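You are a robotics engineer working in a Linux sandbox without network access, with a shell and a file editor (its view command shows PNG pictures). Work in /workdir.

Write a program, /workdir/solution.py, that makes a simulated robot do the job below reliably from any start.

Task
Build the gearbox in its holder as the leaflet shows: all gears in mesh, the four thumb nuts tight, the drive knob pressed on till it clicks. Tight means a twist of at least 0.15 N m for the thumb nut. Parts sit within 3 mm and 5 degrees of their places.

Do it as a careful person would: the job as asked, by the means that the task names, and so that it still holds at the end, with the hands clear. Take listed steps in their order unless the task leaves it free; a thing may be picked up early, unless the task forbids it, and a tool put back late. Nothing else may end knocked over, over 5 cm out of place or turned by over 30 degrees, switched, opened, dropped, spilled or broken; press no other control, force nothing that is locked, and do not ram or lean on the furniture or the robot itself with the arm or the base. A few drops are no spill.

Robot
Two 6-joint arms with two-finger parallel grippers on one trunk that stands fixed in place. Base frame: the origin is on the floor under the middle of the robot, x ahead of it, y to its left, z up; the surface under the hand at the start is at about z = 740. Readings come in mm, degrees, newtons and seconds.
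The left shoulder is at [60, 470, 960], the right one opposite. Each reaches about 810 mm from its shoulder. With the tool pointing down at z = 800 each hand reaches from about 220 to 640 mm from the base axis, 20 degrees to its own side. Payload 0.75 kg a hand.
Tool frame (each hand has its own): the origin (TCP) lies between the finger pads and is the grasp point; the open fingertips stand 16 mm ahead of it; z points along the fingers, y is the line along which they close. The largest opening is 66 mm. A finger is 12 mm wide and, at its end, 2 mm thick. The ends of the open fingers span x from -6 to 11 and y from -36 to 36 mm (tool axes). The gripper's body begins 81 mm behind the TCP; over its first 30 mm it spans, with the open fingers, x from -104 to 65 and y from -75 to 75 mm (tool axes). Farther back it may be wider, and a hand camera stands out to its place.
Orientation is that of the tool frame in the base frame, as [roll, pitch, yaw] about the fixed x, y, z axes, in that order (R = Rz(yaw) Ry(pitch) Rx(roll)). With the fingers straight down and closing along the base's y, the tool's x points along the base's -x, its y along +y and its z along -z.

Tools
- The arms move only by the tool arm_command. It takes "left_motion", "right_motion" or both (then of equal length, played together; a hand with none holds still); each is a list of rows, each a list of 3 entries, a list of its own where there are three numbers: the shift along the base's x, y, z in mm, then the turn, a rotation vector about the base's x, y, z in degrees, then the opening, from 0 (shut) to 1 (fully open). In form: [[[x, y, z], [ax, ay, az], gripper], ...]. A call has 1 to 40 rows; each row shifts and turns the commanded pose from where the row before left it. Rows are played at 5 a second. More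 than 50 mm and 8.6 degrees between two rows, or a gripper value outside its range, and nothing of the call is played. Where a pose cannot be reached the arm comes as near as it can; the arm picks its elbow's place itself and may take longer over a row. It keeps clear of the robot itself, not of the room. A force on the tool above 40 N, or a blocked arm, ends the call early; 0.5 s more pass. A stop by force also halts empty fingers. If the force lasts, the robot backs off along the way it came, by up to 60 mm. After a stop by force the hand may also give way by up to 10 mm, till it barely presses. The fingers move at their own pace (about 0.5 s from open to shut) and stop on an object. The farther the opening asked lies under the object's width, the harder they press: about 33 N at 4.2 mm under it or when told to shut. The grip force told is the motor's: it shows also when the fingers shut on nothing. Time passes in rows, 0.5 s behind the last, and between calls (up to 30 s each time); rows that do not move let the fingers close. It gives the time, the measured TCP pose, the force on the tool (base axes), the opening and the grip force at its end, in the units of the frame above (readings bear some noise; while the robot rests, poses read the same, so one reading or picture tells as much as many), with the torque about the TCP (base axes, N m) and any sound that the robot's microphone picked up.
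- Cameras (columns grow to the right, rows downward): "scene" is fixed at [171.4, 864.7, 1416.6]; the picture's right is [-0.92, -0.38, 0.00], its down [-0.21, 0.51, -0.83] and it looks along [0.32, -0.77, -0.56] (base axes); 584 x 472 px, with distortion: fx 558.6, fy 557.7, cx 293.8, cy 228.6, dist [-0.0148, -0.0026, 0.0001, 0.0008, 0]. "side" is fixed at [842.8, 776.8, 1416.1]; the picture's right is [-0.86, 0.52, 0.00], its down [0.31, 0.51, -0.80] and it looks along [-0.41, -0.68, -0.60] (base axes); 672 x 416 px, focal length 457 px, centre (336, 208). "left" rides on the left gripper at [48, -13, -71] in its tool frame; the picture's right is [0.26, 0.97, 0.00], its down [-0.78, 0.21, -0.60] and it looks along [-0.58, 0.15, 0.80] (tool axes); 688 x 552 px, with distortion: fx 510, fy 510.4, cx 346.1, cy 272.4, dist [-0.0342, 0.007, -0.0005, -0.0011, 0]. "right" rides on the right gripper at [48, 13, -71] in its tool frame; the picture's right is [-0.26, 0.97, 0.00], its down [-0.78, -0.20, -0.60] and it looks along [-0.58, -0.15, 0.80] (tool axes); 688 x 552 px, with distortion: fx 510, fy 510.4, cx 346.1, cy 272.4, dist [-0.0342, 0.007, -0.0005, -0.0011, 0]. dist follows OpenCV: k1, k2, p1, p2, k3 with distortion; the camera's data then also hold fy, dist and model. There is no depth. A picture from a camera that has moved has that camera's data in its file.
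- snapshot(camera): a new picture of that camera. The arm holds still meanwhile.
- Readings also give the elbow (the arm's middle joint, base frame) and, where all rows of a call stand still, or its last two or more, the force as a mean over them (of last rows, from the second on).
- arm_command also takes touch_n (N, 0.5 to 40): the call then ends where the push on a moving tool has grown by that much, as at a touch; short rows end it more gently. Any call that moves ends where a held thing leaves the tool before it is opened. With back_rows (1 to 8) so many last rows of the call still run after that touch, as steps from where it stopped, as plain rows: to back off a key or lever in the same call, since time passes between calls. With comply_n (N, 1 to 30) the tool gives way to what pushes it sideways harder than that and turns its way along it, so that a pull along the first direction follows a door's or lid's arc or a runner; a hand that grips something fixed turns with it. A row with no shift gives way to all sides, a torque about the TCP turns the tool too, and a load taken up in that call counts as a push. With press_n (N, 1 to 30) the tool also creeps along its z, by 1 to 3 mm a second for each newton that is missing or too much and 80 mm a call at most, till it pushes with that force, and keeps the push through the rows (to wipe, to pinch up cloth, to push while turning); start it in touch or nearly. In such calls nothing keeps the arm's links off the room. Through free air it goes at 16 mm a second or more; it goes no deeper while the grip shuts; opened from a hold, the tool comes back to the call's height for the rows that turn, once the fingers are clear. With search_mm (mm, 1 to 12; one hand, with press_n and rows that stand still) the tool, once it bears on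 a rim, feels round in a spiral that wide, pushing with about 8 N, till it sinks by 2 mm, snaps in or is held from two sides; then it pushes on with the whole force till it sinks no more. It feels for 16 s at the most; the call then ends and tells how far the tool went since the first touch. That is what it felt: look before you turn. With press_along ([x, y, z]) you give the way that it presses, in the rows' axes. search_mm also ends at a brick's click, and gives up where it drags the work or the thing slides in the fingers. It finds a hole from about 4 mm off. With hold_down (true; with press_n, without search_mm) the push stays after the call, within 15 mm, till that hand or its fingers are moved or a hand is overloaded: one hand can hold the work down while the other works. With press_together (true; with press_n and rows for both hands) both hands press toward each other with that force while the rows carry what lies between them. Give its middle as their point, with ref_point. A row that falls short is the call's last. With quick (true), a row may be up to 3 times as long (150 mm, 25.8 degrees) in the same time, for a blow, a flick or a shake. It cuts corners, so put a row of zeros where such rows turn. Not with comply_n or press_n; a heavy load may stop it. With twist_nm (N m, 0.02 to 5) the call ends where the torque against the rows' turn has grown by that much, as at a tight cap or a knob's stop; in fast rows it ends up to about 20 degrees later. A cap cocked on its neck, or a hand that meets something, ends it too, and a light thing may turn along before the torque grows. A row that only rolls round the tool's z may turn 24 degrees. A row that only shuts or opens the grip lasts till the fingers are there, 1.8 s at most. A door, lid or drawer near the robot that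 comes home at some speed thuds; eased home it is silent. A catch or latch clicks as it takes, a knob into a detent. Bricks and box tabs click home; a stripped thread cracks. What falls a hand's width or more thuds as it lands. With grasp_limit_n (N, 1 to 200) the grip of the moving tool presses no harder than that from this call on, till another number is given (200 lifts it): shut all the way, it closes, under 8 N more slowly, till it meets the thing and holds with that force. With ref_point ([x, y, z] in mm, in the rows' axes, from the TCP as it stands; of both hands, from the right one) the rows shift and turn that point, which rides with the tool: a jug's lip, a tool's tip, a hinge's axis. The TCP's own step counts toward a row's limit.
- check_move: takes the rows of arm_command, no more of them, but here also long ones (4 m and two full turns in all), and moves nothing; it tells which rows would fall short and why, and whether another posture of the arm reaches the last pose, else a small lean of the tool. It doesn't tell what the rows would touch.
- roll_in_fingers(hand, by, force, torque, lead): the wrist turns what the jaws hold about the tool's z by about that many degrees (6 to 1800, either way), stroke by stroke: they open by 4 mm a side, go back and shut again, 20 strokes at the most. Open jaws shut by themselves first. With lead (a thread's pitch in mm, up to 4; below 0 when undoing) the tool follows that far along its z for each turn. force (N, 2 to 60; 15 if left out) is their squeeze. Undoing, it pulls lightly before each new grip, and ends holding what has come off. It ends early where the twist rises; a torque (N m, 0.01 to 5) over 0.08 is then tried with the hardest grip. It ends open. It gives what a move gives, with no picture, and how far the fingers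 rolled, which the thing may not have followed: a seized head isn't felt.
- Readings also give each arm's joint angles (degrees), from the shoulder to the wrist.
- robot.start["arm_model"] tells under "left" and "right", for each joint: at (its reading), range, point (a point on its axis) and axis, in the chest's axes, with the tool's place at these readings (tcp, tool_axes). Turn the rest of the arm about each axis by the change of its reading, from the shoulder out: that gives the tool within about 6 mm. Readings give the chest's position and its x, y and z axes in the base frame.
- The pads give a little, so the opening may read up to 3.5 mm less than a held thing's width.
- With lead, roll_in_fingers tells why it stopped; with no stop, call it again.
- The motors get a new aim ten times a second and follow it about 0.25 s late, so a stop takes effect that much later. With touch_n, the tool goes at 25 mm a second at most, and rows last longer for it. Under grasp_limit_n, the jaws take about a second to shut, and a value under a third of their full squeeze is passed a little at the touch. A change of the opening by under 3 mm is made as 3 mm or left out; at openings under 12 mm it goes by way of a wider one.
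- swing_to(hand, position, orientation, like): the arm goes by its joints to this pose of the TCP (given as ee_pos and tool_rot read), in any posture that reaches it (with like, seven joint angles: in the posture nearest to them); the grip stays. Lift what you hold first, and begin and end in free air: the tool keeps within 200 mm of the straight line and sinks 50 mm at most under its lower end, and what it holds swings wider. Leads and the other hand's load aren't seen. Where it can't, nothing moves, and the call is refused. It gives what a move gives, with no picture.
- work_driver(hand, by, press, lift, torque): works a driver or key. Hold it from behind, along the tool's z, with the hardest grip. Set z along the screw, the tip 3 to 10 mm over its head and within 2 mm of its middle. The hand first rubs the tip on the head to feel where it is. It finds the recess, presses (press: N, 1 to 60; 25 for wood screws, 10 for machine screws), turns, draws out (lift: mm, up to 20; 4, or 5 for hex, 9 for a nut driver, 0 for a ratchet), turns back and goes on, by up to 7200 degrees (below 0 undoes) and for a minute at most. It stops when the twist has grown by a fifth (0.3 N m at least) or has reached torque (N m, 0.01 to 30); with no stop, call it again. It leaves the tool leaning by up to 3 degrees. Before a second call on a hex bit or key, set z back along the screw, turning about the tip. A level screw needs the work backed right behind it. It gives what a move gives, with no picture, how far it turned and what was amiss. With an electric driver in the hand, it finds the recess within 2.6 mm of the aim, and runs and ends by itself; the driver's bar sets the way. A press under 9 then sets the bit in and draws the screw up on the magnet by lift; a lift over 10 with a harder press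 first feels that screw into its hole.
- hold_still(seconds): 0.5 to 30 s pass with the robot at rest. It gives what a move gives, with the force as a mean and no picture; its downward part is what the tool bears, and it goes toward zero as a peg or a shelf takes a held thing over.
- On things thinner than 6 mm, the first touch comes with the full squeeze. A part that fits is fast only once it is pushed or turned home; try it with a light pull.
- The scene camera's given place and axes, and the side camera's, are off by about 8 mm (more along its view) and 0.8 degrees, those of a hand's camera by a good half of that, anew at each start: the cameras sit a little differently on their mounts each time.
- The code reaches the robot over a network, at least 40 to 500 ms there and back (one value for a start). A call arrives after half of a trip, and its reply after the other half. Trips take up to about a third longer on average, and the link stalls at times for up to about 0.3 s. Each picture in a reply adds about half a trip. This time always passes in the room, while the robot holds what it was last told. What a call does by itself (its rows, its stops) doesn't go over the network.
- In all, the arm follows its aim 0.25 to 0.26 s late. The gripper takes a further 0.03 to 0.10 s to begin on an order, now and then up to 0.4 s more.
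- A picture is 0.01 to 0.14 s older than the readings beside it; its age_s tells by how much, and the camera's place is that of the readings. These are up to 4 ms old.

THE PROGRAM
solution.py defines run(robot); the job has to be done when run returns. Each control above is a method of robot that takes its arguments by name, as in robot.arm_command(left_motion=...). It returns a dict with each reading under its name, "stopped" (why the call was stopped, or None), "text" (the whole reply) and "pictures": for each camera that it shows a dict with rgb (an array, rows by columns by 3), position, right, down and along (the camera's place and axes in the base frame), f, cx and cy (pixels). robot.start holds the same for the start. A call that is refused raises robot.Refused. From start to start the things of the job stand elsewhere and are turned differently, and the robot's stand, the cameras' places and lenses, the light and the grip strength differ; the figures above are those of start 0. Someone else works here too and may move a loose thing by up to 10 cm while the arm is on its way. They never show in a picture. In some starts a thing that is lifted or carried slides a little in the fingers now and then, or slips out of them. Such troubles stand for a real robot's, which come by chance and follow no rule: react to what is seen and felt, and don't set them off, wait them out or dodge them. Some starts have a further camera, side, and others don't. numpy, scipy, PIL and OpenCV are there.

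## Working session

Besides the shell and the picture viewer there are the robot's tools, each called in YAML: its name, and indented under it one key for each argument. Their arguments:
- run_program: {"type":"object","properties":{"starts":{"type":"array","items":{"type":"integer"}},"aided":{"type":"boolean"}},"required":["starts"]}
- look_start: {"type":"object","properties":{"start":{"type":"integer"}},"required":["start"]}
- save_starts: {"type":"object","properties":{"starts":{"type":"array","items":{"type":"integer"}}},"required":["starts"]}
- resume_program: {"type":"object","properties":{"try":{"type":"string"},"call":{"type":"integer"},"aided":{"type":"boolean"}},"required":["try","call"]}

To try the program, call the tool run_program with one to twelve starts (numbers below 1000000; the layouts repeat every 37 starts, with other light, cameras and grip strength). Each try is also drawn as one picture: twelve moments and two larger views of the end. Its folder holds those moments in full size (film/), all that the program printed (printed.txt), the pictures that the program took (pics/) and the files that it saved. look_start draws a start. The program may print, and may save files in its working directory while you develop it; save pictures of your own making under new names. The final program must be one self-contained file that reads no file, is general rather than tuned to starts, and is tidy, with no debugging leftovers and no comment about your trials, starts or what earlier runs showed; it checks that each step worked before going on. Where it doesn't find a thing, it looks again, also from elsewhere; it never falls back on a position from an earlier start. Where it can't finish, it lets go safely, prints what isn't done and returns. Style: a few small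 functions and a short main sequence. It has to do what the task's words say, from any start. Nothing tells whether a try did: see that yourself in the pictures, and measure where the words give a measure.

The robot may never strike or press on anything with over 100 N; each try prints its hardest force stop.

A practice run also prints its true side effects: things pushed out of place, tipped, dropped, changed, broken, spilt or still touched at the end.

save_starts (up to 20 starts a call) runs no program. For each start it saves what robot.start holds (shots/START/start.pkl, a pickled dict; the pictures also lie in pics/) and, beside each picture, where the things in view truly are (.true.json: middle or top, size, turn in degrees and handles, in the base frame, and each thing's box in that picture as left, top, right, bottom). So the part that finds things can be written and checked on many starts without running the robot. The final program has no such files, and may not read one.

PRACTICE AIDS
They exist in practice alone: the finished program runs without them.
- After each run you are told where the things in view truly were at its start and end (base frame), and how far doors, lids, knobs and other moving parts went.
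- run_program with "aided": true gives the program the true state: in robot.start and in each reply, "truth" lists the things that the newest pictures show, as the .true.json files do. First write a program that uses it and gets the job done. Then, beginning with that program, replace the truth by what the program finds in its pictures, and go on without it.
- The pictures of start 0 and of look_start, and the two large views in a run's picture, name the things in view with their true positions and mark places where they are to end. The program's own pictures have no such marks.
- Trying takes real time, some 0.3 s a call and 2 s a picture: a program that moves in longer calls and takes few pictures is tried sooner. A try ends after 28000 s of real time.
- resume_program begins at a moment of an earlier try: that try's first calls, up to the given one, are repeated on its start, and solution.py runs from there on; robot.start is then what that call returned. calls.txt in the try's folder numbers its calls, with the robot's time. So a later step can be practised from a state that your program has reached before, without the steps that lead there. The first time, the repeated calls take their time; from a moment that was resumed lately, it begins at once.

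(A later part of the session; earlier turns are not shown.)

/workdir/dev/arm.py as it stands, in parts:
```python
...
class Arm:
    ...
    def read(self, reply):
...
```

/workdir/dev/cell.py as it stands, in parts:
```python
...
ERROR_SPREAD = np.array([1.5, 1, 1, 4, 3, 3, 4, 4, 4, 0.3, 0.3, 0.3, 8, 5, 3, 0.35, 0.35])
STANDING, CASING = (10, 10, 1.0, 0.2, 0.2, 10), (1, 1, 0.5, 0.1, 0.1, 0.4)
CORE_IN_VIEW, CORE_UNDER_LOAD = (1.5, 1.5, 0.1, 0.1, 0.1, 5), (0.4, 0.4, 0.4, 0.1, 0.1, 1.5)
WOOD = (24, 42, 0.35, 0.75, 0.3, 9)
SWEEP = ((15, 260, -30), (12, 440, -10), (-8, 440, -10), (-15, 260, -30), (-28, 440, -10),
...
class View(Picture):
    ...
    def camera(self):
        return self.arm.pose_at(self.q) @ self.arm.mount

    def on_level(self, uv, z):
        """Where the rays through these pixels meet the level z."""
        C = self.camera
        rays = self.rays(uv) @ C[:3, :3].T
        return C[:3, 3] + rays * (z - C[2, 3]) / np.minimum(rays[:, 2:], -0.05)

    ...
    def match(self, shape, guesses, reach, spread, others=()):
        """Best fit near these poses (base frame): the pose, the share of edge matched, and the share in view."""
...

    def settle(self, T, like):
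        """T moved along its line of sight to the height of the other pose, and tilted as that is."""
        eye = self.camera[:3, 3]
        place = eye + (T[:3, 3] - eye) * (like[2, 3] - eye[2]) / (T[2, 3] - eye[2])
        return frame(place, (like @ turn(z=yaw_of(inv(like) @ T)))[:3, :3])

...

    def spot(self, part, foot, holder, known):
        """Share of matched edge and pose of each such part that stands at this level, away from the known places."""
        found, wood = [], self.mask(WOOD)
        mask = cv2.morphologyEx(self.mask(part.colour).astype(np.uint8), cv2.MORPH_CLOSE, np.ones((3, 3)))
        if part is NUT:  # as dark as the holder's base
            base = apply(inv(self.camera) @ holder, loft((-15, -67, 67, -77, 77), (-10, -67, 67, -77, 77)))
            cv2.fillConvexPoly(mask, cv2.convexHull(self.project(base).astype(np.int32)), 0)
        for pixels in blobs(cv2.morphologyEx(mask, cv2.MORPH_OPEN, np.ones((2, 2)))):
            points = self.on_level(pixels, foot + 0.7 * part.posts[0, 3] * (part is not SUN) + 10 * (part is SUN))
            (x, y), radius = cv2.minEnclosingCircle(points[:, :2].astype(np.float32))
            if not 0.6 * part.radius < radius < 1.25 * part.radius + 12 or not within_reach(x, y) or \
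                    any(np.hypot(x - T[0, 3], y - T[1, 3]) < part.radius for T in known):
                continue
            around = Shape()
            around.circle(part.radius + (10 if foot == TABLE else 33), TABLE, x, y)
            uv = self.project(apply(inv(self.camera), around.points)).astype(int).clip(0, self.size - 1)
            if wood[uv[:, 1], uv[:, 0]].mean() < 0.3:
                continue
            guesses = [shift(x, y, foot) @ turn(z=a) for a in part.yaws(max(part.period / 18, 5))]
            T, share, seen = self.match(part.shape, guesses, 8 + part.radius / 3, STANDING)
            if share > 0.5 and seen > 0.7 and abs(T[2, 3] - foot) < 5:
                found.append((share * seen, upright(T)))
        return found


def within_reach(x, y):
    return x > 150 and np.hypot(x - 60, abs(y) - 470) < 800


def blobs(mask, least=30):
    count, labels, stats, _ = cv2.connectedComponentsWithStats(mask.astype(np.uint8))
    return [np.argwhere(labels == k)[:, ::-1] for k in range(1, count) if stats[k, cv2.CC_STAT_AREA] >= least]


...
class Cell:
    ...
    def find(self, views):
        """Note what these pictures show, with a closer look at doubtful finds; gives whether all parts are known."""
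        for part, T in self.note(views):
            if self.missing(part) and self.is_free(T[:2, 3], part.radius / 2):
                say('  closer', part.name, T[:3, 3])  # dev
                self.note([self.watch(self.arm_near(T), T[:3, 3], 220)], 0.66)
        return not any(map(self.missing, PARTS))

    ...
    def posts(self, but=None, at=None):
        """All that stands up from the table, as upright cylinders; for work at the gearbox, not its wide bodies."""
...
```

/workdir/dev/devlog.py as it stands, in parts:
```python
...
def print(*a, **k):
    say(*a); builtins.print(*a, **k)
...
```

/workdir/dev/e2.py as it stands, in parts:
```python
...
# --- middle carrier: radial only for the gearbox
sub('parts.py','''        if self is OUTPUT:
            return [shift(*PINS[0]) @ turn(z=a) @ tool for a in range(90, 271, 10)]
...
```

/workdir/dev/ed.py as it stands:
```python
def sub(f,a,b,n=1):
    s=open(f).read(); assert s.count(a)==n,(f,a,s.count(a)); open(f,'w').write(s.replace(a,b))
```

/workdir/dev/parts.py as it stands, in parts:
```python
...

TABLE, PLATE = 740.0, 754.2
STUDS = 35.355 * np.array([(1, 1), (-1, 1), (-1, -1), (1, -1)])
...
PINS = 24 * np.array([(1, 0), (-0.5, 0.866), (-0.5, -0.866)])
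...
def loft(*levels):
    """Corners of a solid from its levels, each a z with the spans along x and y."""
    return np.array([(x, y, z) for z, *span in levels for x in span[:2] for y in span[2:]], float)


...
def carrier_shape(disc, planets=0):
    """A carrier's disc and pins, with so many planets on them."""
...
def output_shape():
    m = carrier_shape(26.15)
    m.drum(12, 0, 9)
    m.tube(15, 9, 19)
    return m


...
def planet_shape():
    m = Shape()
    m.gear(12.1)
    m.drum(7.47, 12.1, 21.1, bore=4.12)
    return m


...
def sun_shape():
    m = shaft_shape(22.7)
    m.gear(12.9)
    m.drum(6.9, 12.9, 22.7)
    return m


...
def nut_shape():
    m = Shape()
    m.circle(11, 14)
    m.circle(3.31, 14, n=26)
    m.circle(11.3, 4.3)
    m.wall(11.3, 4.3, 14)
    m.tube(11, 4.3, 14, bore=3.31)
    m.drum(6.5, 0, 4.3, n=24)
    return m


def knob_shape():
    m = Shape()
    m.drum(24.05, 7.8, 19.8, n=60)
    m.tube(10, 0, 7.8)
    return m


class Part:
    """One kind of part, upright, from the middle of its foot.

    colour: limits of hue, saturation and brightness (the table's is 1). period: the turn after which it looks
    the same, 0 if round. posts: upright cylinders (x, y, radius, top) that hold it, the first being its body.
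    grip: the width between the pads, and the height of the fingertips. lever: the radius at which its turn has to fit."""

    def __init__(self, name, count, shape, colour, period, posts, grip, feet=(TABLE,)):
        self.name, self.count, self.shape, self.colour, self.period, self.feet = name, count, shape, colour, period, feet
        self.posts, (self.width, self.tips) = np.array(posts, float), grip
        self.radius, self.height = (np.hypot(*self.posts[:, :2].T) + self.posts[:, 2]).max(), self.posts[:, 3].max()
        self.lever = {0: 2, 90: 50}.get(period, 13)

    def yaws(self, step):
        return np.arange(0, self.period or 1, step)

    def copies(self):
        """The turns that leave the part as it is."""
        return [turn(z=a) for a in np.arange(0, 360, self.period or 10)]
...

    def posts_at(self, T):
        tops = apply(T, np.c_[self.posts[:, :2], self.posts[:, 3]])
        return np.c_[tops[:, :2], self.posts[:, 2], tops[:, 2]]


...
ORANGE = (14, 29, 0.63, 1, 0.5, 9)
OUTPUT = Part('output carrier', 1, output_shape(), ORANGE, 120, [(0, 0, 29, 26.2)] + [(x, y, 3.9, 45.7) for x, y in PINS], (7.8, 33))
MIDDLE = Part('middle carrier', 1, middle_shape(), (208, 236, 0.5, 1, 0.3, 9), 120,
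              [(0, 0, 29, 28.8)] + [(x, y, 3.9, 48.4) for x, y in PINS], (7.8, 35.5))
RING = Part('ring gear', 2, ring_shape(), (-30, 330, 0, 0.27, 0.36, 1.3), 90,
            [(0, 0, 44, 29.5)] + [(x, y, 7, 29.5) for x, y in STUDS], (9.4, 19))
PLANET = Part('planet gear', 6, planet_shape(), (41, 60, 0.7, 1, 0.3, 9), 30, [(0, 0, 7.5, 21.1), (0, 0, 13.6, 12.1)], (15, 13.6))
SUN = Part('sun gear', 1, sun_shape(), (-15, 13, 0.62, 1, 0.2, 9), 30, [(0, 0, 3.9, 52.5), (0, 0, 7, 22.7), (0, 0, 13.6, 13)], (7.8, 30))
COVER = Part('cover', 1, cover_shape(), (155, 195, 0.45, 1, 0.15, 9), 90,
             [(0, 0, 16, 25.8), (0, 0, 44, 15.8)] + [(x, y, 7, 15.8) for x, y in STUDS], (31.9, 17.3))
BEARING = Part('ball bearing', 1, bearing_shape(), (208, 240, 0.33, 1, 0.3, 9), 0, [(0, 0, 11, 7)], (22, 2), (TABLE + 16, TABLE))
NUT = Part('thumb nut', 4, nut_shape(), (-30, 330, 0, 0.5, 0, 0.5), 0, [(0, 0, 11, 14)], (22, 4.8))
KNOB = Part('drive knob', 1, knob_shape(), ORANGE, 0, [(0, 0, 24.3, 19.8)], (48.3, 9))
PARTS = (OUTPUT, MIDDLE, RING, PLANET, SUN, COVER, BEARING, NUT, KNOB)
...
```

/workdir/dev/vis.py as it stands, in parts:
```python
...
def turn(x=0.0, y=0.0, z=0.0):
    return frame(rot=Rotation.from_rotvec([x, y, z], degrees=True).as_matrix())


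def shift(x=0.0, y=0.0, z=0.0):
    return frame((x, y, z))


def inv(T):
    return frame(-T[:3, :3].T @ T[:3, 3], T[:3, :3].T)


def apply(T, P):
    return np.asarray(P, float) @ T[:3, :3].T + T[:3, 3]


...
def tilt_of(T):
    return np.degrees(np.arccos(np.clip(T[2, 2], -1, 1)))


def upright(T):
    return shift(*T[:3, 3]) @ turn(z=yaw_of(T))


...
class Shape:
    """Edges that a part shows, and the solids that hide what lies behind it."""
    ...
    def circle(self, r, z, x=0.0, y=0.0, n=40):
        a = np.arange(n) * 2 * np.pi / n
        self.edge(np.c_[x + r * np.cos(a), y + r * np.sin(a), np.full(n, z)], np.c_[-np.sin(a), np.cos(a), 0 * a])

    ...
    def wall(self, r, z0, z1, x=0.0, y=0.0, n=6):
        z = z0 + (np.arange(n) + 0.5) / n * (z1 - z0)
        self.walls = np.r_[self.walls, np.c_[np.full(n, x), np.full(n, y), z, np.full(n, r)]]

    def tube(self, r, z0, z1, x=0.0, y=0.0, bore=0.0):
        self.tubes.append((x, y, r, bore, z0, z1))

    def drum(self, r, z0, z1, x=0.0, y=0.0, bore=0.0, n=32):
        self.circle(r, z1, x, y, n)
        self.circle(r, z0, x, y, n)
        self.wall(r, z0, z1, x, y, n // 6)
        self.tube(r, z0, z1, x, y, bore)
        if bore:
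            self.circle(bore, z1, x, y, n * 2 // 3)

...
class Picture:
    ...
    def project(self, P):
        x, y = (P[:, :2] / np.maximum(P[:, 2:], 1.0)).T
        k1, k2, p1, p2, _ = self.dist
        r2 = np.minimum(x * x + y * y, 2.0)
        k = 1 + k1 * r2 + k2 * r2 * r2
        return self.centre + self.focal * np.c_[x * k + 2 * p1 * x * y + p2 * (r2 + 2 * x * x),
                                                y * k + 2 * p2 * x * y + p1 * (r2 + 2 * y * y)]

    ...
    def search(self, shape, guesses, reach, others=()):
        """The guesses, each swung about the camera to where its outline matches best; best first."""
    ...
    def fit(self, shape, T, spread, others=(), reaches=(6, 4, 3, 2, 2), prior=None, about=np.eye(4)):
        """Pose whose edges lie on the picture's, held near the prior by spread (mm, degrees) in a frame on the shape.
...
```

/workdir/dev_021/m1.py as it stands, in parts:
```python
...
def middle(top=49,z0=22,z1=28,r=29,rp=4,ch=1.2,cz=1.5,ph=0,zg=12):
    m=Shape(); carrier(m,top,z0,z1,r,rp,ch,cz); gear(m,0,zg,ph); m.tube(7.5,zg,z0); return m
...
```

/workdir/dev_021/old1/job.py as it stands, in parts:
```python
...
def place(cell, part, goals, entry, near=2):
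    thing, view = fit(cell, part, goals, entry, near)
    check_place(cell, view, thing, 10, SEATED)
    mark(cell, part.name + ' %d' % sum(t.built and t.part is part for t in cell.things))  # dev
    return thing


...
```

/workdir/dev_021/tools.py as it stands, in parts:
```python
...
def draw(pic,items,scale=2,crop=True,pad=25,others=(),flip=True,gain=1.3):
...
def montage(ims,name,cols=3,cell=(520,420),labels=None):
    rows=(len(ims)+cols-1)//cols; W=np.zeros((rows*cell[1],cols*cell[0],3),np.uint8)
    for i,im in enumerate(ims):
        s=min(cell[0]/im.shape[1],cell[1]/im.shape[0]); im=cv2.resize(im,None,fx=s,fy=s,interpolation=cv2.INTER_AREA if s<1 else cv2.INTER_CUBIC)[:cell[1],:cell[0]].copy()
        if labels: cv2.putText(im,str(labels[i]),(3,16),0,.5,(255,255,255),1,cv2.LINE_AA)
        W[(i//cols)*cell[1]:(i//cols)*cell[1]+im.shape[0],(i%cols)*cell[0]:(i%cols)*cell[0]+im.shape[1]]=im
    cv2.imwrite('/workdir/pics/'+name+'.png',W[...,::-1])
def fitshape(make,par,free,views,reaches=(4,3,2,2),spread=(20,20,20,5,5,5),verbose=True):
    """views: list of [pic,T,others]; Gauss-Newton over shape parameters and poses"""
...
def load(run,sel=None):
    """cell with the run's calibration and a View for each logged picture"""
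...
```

```bash
cd /workdir/dev && mkdir -p ../backup/v025 && cp vis.py arm.py parts.py cell.py plan.py job.py last.py devlog.py ../backup/v025/ && cat > e30.py <<'E'
from ed import sub
# shapes from below, resting tilts
sub('parts.py',"TABLE, PLATE = 740.0, 754.2","TABLE, BASE, PLATE = 740.0, 744.2, 754.2")
sub('parts.py',"    m.tube(15, 9, 19)\n","    m.drum(15, 9, 19)\n")
sub('parts.py',"""    m.drum(7.47, 12.1, 21.1, bore=4.12)
    return m""","""    m.drum(7.47, 12.1, 21.1, bore=4.12)
    m.circle(4.12, 0, n=20)
    return m""")
sub('parts.py',"""    m.drum(6.5, 0, 4.3, n=24)
""","""    m.drum(6.5, 0, 4.3, n=24)
    m.circle(3.1, 0, n=20)
""")
sub('parts.py',"    m.tube(10, 0, 7.8)\n","    m.drum(10, 0, 7.8)\n    m.circle(4.1, 0, n=20)\n")
sub('parts.py','''    grip: the width between the pads, and the height of the fingertips. lever: the radius at which its turn has to fit."""

    def __init__(self, name, count, shape, colour, period, posts, grip, feet=(TABLE,)):
        self.name, self.count, self.shape, self.colour, self.period, self.feet = name, count, shape, colour, period, feet
        self.posts, (self.width, self.tips) = np.array(posts, float), grip
''','''    grip: the width between the pads, and the height of the fingertips. tilts: those at which it lies when fallen over.
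    lever: the radius at which its turn has to fit. girth and waist: the width and the height of its widest place."""

    def __init__(self, name, count, shape, colour, period, posts, grip, tilts=(), feet=(TABLE,)):
        self.name, self.count, self.shape, self.colour, self.period, self.feet = name, count, shape, colour, period, feet
        self.posts, (self.width, self.tips), self.tilts = np.array(posts, float), grip, tilts
        self.girth, self.waist = self.posts[self.posts[:, 2].argmax(), 2:] * (2, 1) - (0, 3.5)
''')
sub('parts.py','''    def posts_at(self, T):''','''    def lowest(self, T):
        return min(apply(T, self.shape.points)[:, 2].min(), T[2, 3])

    def resting(self, T):
        """This pose, raised or lowered so that the part rests on the table."""
        return shift(z=TABLE - self.lowest(T)) @ T

    def posts_at(self, T):''')
sub('parts.py',"""OUTPUT = Part('output carrier', 1, output_shape(), ORANGE, 120, [(0, 0, 29, 26.2)] + [(x, y, 3.9, 45.7) for x, y in PINS], (7.8, 33))""",
"""OUTPUT = Part('output carrier', 1, output_shape(), ORANGE, 120,
              [(0, 0, 29, 26.2)] + [(x, y, 3.9, 45.7) for x, y in PINS], (7.8, 33), (48, 93, 123, 180))""")
sub('parts.py',"(7.8, 35.5))","(7.8, 35.5), (53, 93, 123, 180))")
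sub('parts.py',"""PLANET = Part('planet gear', 6, planet_shape(), (41, 60, 0.7, 1, 0.3, 9), 30, [(0, 0, 7.5, 21.1), (0, 0, 13.6, 12.1)], (15, 13.6))
SUN = Part('sun gear', 1, sun_shape(), (-15, 13, 0.62, 1, 0.2, 9), 30, [(0, 0, 3.9, 52.5), (0, 0, 7, 22.7), (0, 0, 13.6, 13)], (7.8, 30))""",
"""PLANET = Part('planet gear', 6, planet_shape(), (41, 60, 0.7, 1, 0.3, 9), 30,
              [(0, 0, 7.5, 21.1), (0, 0, 13.6, 12.1)], (15, 13.6), (90, 120, 180))
SUN = Part('sun gear', 1, sun_shape(), (-15, 13, 0.62, 1, 0.2, 9), 30,
           [(0, 0, 3.9, 52.5), (0, 0, 7, 22.7), (0, 0, 13.6, 13)], (7.8, 30), (104,))""")
sub('parts.py',"(22, 2), (TABLE + 16, TABLE))","(22, 2), feet=(TABLE + 16, TABLE))")
sub('parts.py',"(22, 4.8))","(22, 4.8), (90, 180))")
sub('parts.py',"(48.3, 9))","(48.3, 9), (29, 90, 180))")

sub('cell.py',"""STANDING, CASING = (10, 10, 1.0, 0.2, 0.2, 10), (1, 1, 0.5, 0.1, 0.1, 0.4)
CORE_IN_VIEW, CORE_UNDER_LOAD = (1.5, 1.5, 0.1, 0.1, 0.1, 5), (0.4, 0.4, 0.4, 0.1, 0.1, 1.5)
""","""STANDING, FALLEN, CASING = (10, 10, 1.0, 0.2, 0.2, 10), (1.5, 1.5, 1.5, 4, 4, 10), (1, 1, 0.5, 0.1, 0.1, 0.4)
CORE_IN_VIEW, CORE_AT_REST, CORE_STIRRED = (1.5, 1.5, 0.1, 0.1, 0.1, 5), (0.4, 0.4, 0.4, 0.1, 0.1, 0.1), (0.4, 0.4, 0.4, 0.1, 0.1, 1.5)
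""")
sub('cell.py','''    def settle(self, T, like):''','''    def match_fallen(self, part, guesses, reach, level, others=()):
        """As match, for a part that lies at this level in an attitude near one of the guesses."""
        def ground(T):
            sight = T[:3, 3] - self.camera[:3, 3]
            return shift(*sight * (level - part.lowest(T)) / sight[2]) @ T

        C, finds = inv(self.camera), [(guesses[0], 0.0, 0.0)]
        for _, T in self.search(part.shape, [C @ ground(T) for T in guesses], reach, [self.fingers])[:4]:
            T = inv(C) @ T
            for _ in range(3):
                T, share, seen = self.match(part.shape, [ground(T)], 2, FALLEN, others)
            finds.append((ground(T), share, seen))
        return max(finds, key=lambda find: find[1])

    def settle(self, T, like):''')
s=open('cell.py').read()
a=s.index("    def spot(self, part"); b=s.index("def within_reach")
s=s[:a]+'''    def spots(self, part, foot, holder, known):
        """Middle of each patch on the table that has the part's colour and size, away from the known places."""
        wood, height = self.mask(WOOD), 10 if part is SUN else 0.7 * part.posts[0, 3]
        mask = cv2.morphologyEx(self.mask(part.colour).astype(np.uint8), cv2.MORPH_CLOSE, np.ones((3, 3)))
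        if part is NUT:  # as dark as the holder's base
            base = apply(inv(self.camera) @ holder, loft((-15, -67, 67, -77, 77), (-10, -67, 67, -77, 77)))
            cv2.fillConvexPoly(mask, cv2.convexHull(self.project(base).astype(np.int32)), 0)
        for pixels in blobs(cv2.morphologyEx(mask, cv2.MORPH_OPEN, np.ones((2, 2)))):
            (x, y), radius = cv2.minEnclosingCircle(self.on_level(pixels, foot + height)[:, :2].astype(np.float32))
            if not 0.6 * part.radius < radius < 1.25 * part.radius + 12 or not within_reach(x, y) or \\
                    any(np.hypot(x - T[0, 3], y - T[1, 3]) < part.radius for T in known):
                continue
            around = Shape()
            around.circle(part.radius + (10 if foot == TABLE else 33), TABLE, x, y)
            uv = self.project(apply(inv(self.camera), around.points)).astype(int).clip(0, self.size - 1)
            on_base = foot == TABLE and part.radius < 15 and (np.abs(apply(inv(holder), (x, y, 0))[:2]) < (65, 75)).all()
            if on_base or wood[uv[:, 1], uv[:, 0]].mean() > 0.3:
                yield np.array([x, y, foot + height]), BASE if on_base else foot

    def make_out(self, part, middle, level, tilts):
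        """Merit and pose of the part at a spot: it stands at this level, or lies there at one of the tilts."""
        guesses = [shift(*middle[:2], level) @ turn(z=a) for a in part.yaws(max(part.period / 18, 5))]
        T, share, seen = self.match(part.shape, guesses, 8 + part.radius / 3, STANDING)
        finds = [(upright(T), share * (abs(T[2, 3] - level) < 5), seen)]
        for tilt in tilts if finds[0][1] < 0.85 else ():
            guesses = [shift(*middle) @ turn(z=a) @ turn(y=tilt) @ turn(z=b) @ shift(z=-part.waist)
                       for a in range(0, 360 if tilt < 180 else 1, 15) for b in part.yaws(15)]
            finds.append(self.match_fallen(part, guesses, 30, level))
        self.finds = finds  # dev
        T, share, seen = max(finds, key=lambda find: find[1])
        return share * seen * (share > 0.5 and seen > 0.7), T


'''+s[b:]
open('cell.py','w').write(s)
E
python3 e30.py && cat > w4.py <<'E'
from tools import *
from cell import *
import sys,time
names=sys.argv[1].split(','); off=int(sys.argv[2]); ims=[];lab=[]
for s in eval(sys.argv[3]) if len(sys.argv)>3 else (0,1,8,9,20,22,25,29,30,32):
    run=f'026_start{s}'; D=pickle.load(open(f'/workdir/runs/{run}/log.pkl','rb'))
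    N=[n for n in D['notes'] if any(n[0].startswith(k) for k in names)]
    c,V,D=load(run,[n[1]+off for n in N])
    for n,first,p,h,lean in N:
        v=V[first+off]; part=next(q for q in PARTS if q.name==n)
        S=sorted(v.spots(part,TABLE,c.holder,[]),key=lambda m:np.linalg.norm(m[0][:2]-p[:2]))
        if not S: print(s,n,first,'no spot'); continue
        t=time.time(); m,T=v.make_out(part,*S[0],part.tilts)
        print(s,n[:6],first,'merit %.2f tilt %.0f'%(m,tilt_of(T)),' '.join('%.0f:%.2f'%(tilt_of(f[0]),f[1]) for f in v.finds),'%.1fs'%(time.time()-t))
        ims.append(draw(v,[(part.shape,inv(v.camera)@T)],3,pad=10,others=[v.fingers])); lab.append(f'{s} {first} {m:.2f} t{tilt_of(T):.0f}')
montage(ims,'a',6,(290,270),lab)
E
python3 w4.py output,middle,sun 1
```

```text
0 output 42 merit 0.83 tilt 47 0:0.33 47:0.83 95:0.39 124:0.35 177:0.39 2.7s
0 middle 47 merit 0.58 tilt 123 0:0.33 53:0.34 96:0.43 123:0.58 178:0.35 5.1s
0 sun ge 52 merit 0.78 tilt 102 0:0.43 102:0.78 0.6s
1 output carrier 42 no spot
1 middle carrier 47 no spot
8 output 42 merit 0.93 tilt 0 0:0.93 0.1s
8 middle 47 merit 0.91 tilt 0 0:0.91 0.2s
8 sun ge 52 merit 0.62 tilt 105 0:0.46 105:0.62 0.5s
9 output 42 merit 0.80 tilt 48 0:0.37 48:0.80 93:0.32 133:0.50 170:0.33 3.1s
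9 middle carrier 47 no spot
9 sun ge 52 merit 0.80 tilt 0 0:0.80 105:0.51 0.6s
20 output 42 merit 0.86 tilt 48 0:0.41 48:0.86 100:0.38 128:0.43 179:0.41 2.8s
20 middle 47 merit 0.87 tilt 55 0:0.41 55:0.87 97:0.39 129:0.46 175:0.39 5.0s
20 sun ge 52 merit 0.87 tilt 0 0:0.87 0.1s
22 output 42 merit 0.97 tilt 0 0:0.97 0.2s
22 middle 47 merit 0.71 tilt 56 0:0.30 56:0.92 88:0.38 127:0.33 171:0.38 5.0s
22 sun ge 52 merit 0.58 tilt 109 0:0.44 109:0.58 0.7s
25 output 42 merit 0.96 tilt 0 0:0.96 0.2s
25 middle 47 merit 0.67 tilt 126 0:0.33 54:0.42 92:0.40 126:0.67 173:0.32 4.9s
25 sun ge 52 merit 0.89 tilt 0 0:0.89 0.1s
29 output 43 merit 0.90 tilt 48 0:0.33 48:0.90 95:0.37 120:0.33 169:0.33 3.0s
29 middle 48 merit 0.63 tilt 125 0:0.33 55:0.37 97:0.35 125:0.71 177:0.31 4.6s
29 sun ge 53 merit 0.67 tilt 104 0:0.40 104:0.80 0.6s
30 output 42 merit 0.91 tilt 48 0:0.39 48:0.91 94:0.27 137:0.44 179:0.36 2.7s
30 middle 47 merit 0.90 tilt 55 0:0.30 55:0.90 97:0.27 125:0.49 174:0.32 4.6s
30 sun gear 52 no spot
32 output 42 merit 0.75 tilt 47 0:0.34 47:0.75 99:0.36 121:0.32 170:0.33 2.0s
32 middle 47 merit 0.84 tilt 55 0:0.26 55:0.84 93:0.29 127:0.37 176:0.29 4.4s
32 sun ge 52 merit 0.53 tilt 102 0:0.39 102:0.59 0.6s
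```

View /workdir/pics/a.png

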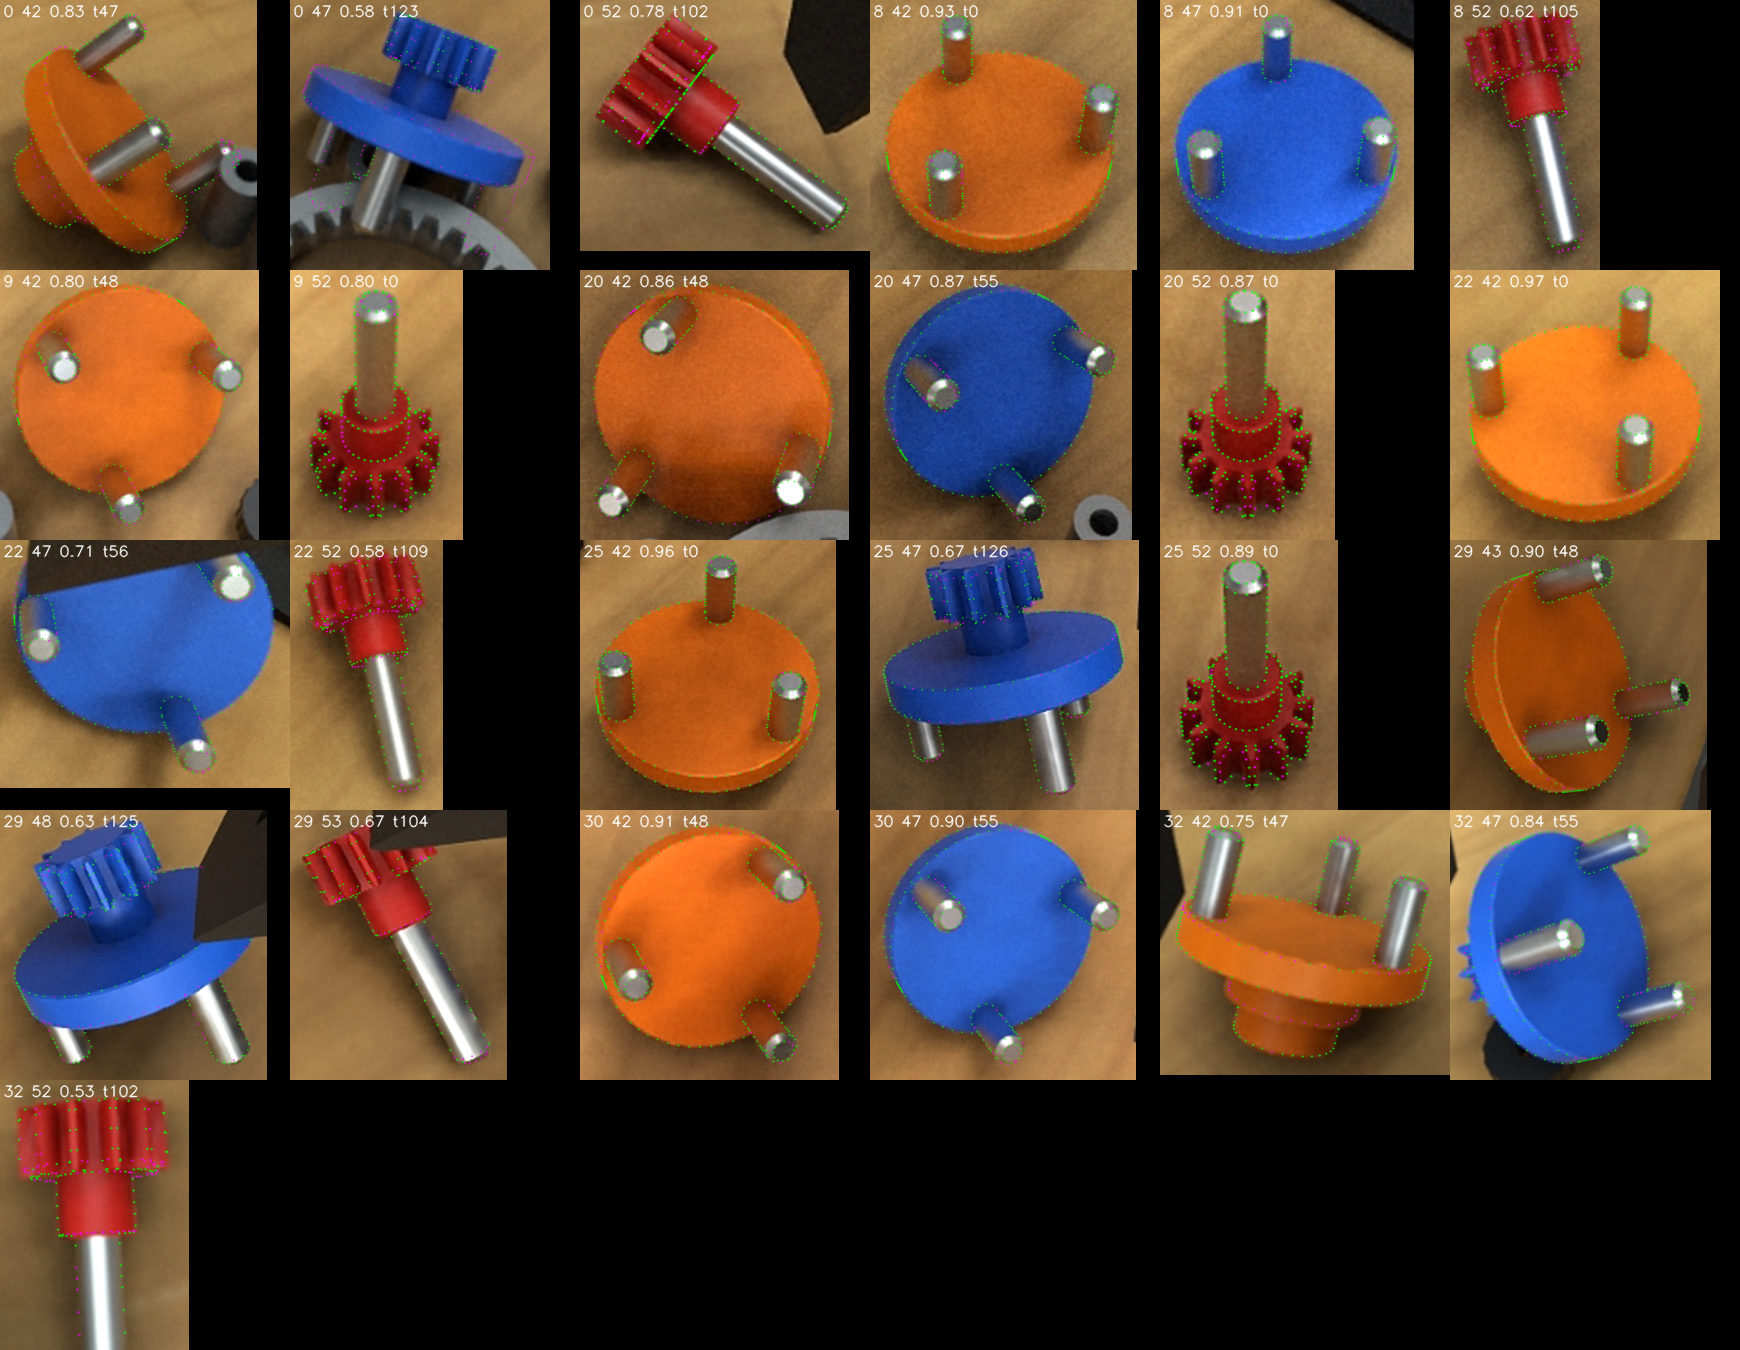

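```bash
cd /workdir/dev && sed -i 's/(48, 93, 123, 180)/(48, 124, 180)/; s/(53, 93, 123, 180)/(55, 125, 180)/; s/(29, 90, 180)/(90, 180)/' parts.py && python3 w4.py thumb,drive 1 && cp ../pics/a.png ../pics/b.png && python3 w4.py planet 2
```

```text
0 thumb  57 merit 0.86 tilt 180 0:0.80 88:0.77 180:0.86 0.4s
0 drive  67 merit 0.98 tilt 0 0:0.98 0.1s
0 thumb  77 merit 0.82 tilt 179 0:0.71 90:0.53 179:0.82 0.4s
1 thumb  53 merit 0.92 tilt 0 0:0.92 0.1s
1 drive  63 merit 0.66 tilt 178 0:0.49 86:0.46 178:0.68 0.4s
1 thumb  73 merit 0.85 tilt 179 0:0.64 81:0.60 179:0.85 0.3s
8 thumb  57 merit 0.91 tilt 0 0:0.91 0.1s
8 drive  67 merit 0.64 tilt 178 0:0.40 84:0.48 178:0.65 0.3s
8 thumb  77 merit 0.92 tilt 0 0:0.92 0.1s
9 thumb  57 merit 0.00 tilt 90 0:0.06 90:0.39 178:0.21 0.3s
9 drive  67 merit 0.00 tilt 180 0:0.67 88:0.69 180:0.86 0.3s
9 thumb  77 merit 0.97 tilt 0 0:0.97 0.1s
20 thumb  57 merit 0.96 tilt 0 0:0.96 0.1s
20 drive  67 merit 0.93 tilt 0 0:0.93 0.1s
20 thumb  77 merit 0.95 tilt 0 0:0.95 0.1s
22 thumb  57 merit 0.93 tilt 0 0:0.93 0.1s
22 drive  67 merit 0.65 tilt 178 0:0.54 83:0.42 178:0.65 0.3s
22 thumb  77 merit 0.91 tilt 0 0:0.91 0.1s
25 thumb  57 merit 0.87 tilt 180 0:0.74 74:0.62 180:0.87 0.3s
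25 drive  67 merit 0.93 tilt 0 0:0.93 0.1s
25 thumb  77 merit 0.87 tilt 179 0:0.75 79:0.59 179:0.87 0.4s
29 thumb  58 merit 0.95 tilt 0 0:0.95 0.1s
29 drive  64 merit 0.00 tilt 83 0:0.47 83:0.49 176:0.41 0.4s
29 thumb  74 merit 0.00 tilt 90 0:0.37 90:0.65 169:0.48 0.3s
30 thumb  57 merit 0.96 tilt 0 0:0.96 0.1s
30 drive  67 merit 0.95 tilt 0 0:0.95 0.1s
30 thumb  77 merit 0.56 tilt 94 0:0.47 94:0.56 170:0.51 0.4s
32 thumb  57 merit 0.93 tilt 0 0:0.93 0.1s
32 drive  67 merit 0.68 tilt 178 0:0.53 87:0.50 178:0.68 0.4s
0 planet 62 merit 0.88 tilt 0 0:0.88 0.1s
0 planet 82 merit 0.83 tilt 0 0:0.83 92:0.50 120:0.50 177:0.52 1.3s
0 planet 97 merit 0.89 tilt 0 0:0.89 0.1s
1 planet 58 merit 0.82 tilt 0 0:0.82 95:0.57 129:0.56 174:0.45 1.3s
1 planet 78 merit 0.84 tilt 0 0:0.84 92:0.46 120:0.53 176:0.60 1.2s
1 planet 93 merit 0.85 tilt 0 0:0.85 0.1s
8 planet 62 merit 0.84 tilt 0 0:0.84 89:0.58 120:0.54 177:0.62 1.2s
8 planet 82 merit 0.85 tilt 0 0:0.85 0.1s
8 planet 97 merit 0.84 tilt 0 0:0.84 91:0.53 126:0.57 176:0.58 1.2s
9 planet 62 merit 0.86 tilt 0 0:0.86 0.1s
9 planet 82 merit 0.83 tilt 0 0:0.83 89:0.57 117:0.48 177:0.47 1.1s
9 planet gear 97 no spot
20 planet 62 merit 0.78 tilt 0 0:0.78 90:0.59 118:0.47 177:0.53 1.1s
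20 planet 82 merit 0.87 tilt 0 0:0.87 0.1s
20 planet 97 merit 0.85 tilt 0 0:0.85 0.1s
22 planet 62 merit 0.88 tilt 0 0:0.88 0.1s
22 planet 82 merit 0.86 tilt 0 0:0.86 0.1s
22 planet 97 merit 0.83 tilt 0 0:0.83 89:0.51 118:0.50 175:0.51 1.3s
25 planet 62 merit 0.77 tilt 0 0:0.77 87:0.59 124:0.50 170:0.56 1.3s
25 planet 82 merit 0.64 tilt 96 0:0.47 96:0.64 121:0.55 171:0.52 1.3s
25 planet 97 merit 0.78 tilt 0 0:0.78 92:0.37 117:0.41 179:0.42 1.3s
29 planet 79 merit 0.82 tilt 0 0:0.82 93:0.39 110:0.54 175:0.50 1.1s
29 planet 94 merit 0.78 tilt 93 0:0.56 93:0.78 121:0.62 177:0.57 1.1s
30 planet 62 merit 0.85 tilt 0 0:0.85 0.1s
30 planet 82 merit 0.72 tilt 93 0:0.48 93:0.72 126:0.59 174:0.52 1.1s
30 planet 97 merit 0.72 tilt 93 0:0.47 93:0.72 121:0.50 175:0.44 1.1s
32 planet 62 merit 0.87 tilt 0 0:0.87 0.1s
32 planet 78 merit 0.68 tilt 128 0:0.42 92:0.48 128:0.68 179:0.47 1.0s
32 planet 93 merit 0.84 tilt 178 0:0.58 94:0.53 114:0.58 178:0.84 1.1s
```

View /workdir/pics/b.png

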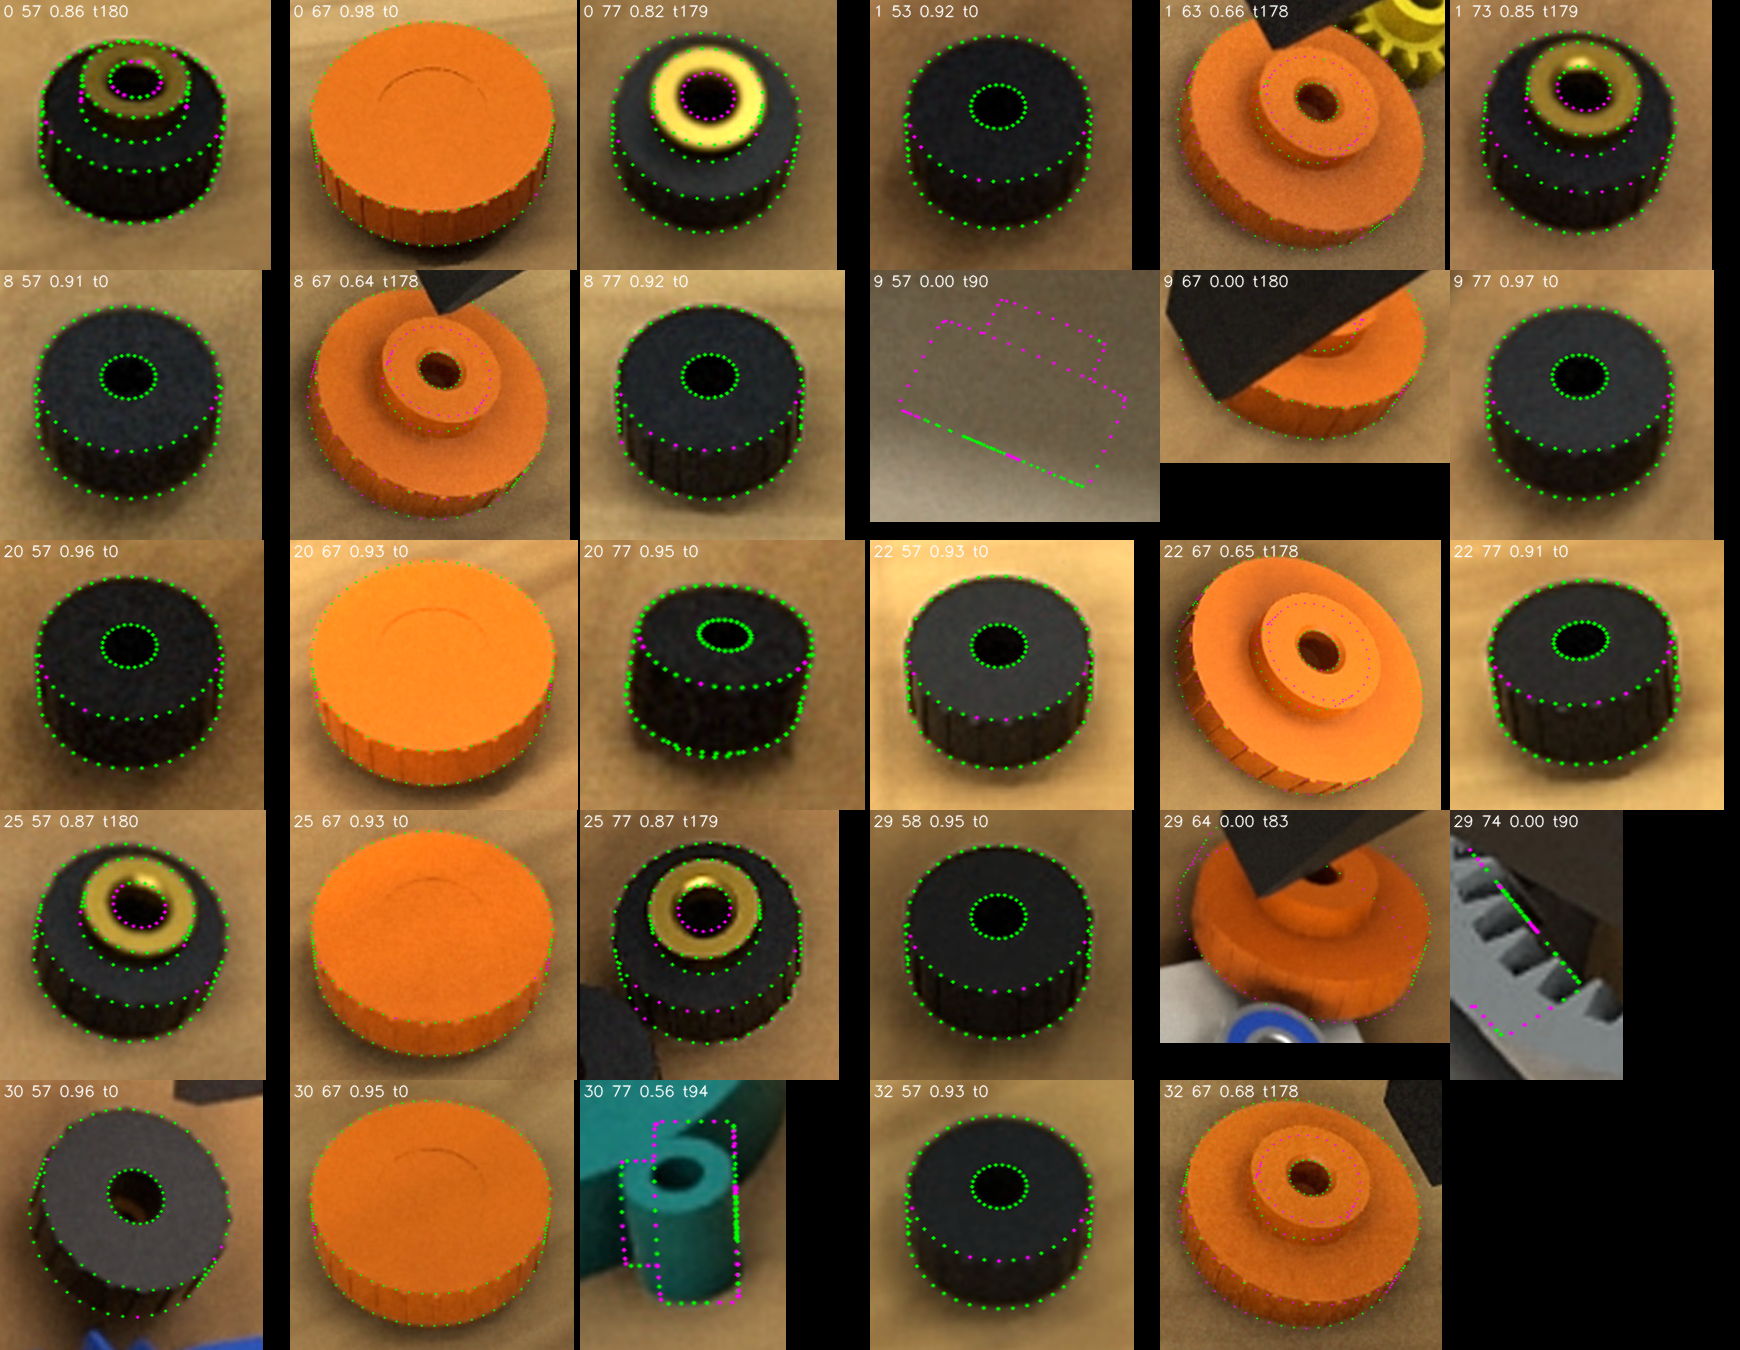

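```bash
cd /workdir/dev && cat > w5.py <<'E'
from tools import *
from cell import *
def views(part,L):
    out=[]
    for s,first in L:
        run=f'026_start{s}'; c,V,D=load(run,range(first,first+3)); p=next(n[2] for n in D['notes'] if n[1]==first)
        for v in V[first:first+3]:
            S=sorted(v.spots(part,TABLE,c.holder,[]),key=lambda m:np.linalg.norm(m[0][:2]-p[:2]))
            if not S: continue
            m,T=v.make_out(part,*S[0],part.tilts)
            if m>0.55 and tilt_of(T)>20: out.append([v,inv(v.camera)@T,[v.fingers]])
    return out
def knob(r,b,z):
    m=Shape(); m.drum(24.05,7.8,19.8,n=60); m.drum(r,z,7.8); m.circle(b,z,n=20); return m
fitshape(knob,dict(r=11.8,b=4.1,z=0),['r','b','z'],views(KNOB,[(1,63),(8,67),(22,67),(32,67)]))
def nut(b,r):
    m=Shape(); m.circle(11,14); m.circle(11.3,4.3); m.wall(11.3,4.3,14); m.tube(11,4.3,14,bore=3.31); m.drum(r,0,4.3,n=24); m.circle(b,0,n=20); return m
fitshape(nut,dict(r=6.5,b=3.6),['r','b'],views(NUT,[(0,57),(0,77),(1,73),(25,57),(25,77)]))
def out(r,z):
    m=carrier_shape(26.15); m.drum(12,0,z); m.drum(r,z,19); return m
fitshape(out,dict(r=15,z=9),['r','z'],views(OUTPUT,[(32,42),(0,42),(29,43),(20,42)]))
E
python3 w5.py
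```

```text
{'r': '11.99±0.03', 'b': '4.05±0.05', 'z': '-0.20±0.12'} share [0.82 0.84 0.96 0.88 0.87 0.95]
{'r': '6.57±0.03', 'b': '3.73±0.04'} share [0.86 0.92 0.96 0.97 0.92 0.83 0.83 0.85 0.93 0.93 0.97 0.91 0.93 0.89]
{'r': '16.10±0.12', 'z': '8.63±0.11'} share [0.86 0.82 0.8  0.79 0.85 0.77 0.87 0.89 0.86 0.84 0.85 0.88]
```

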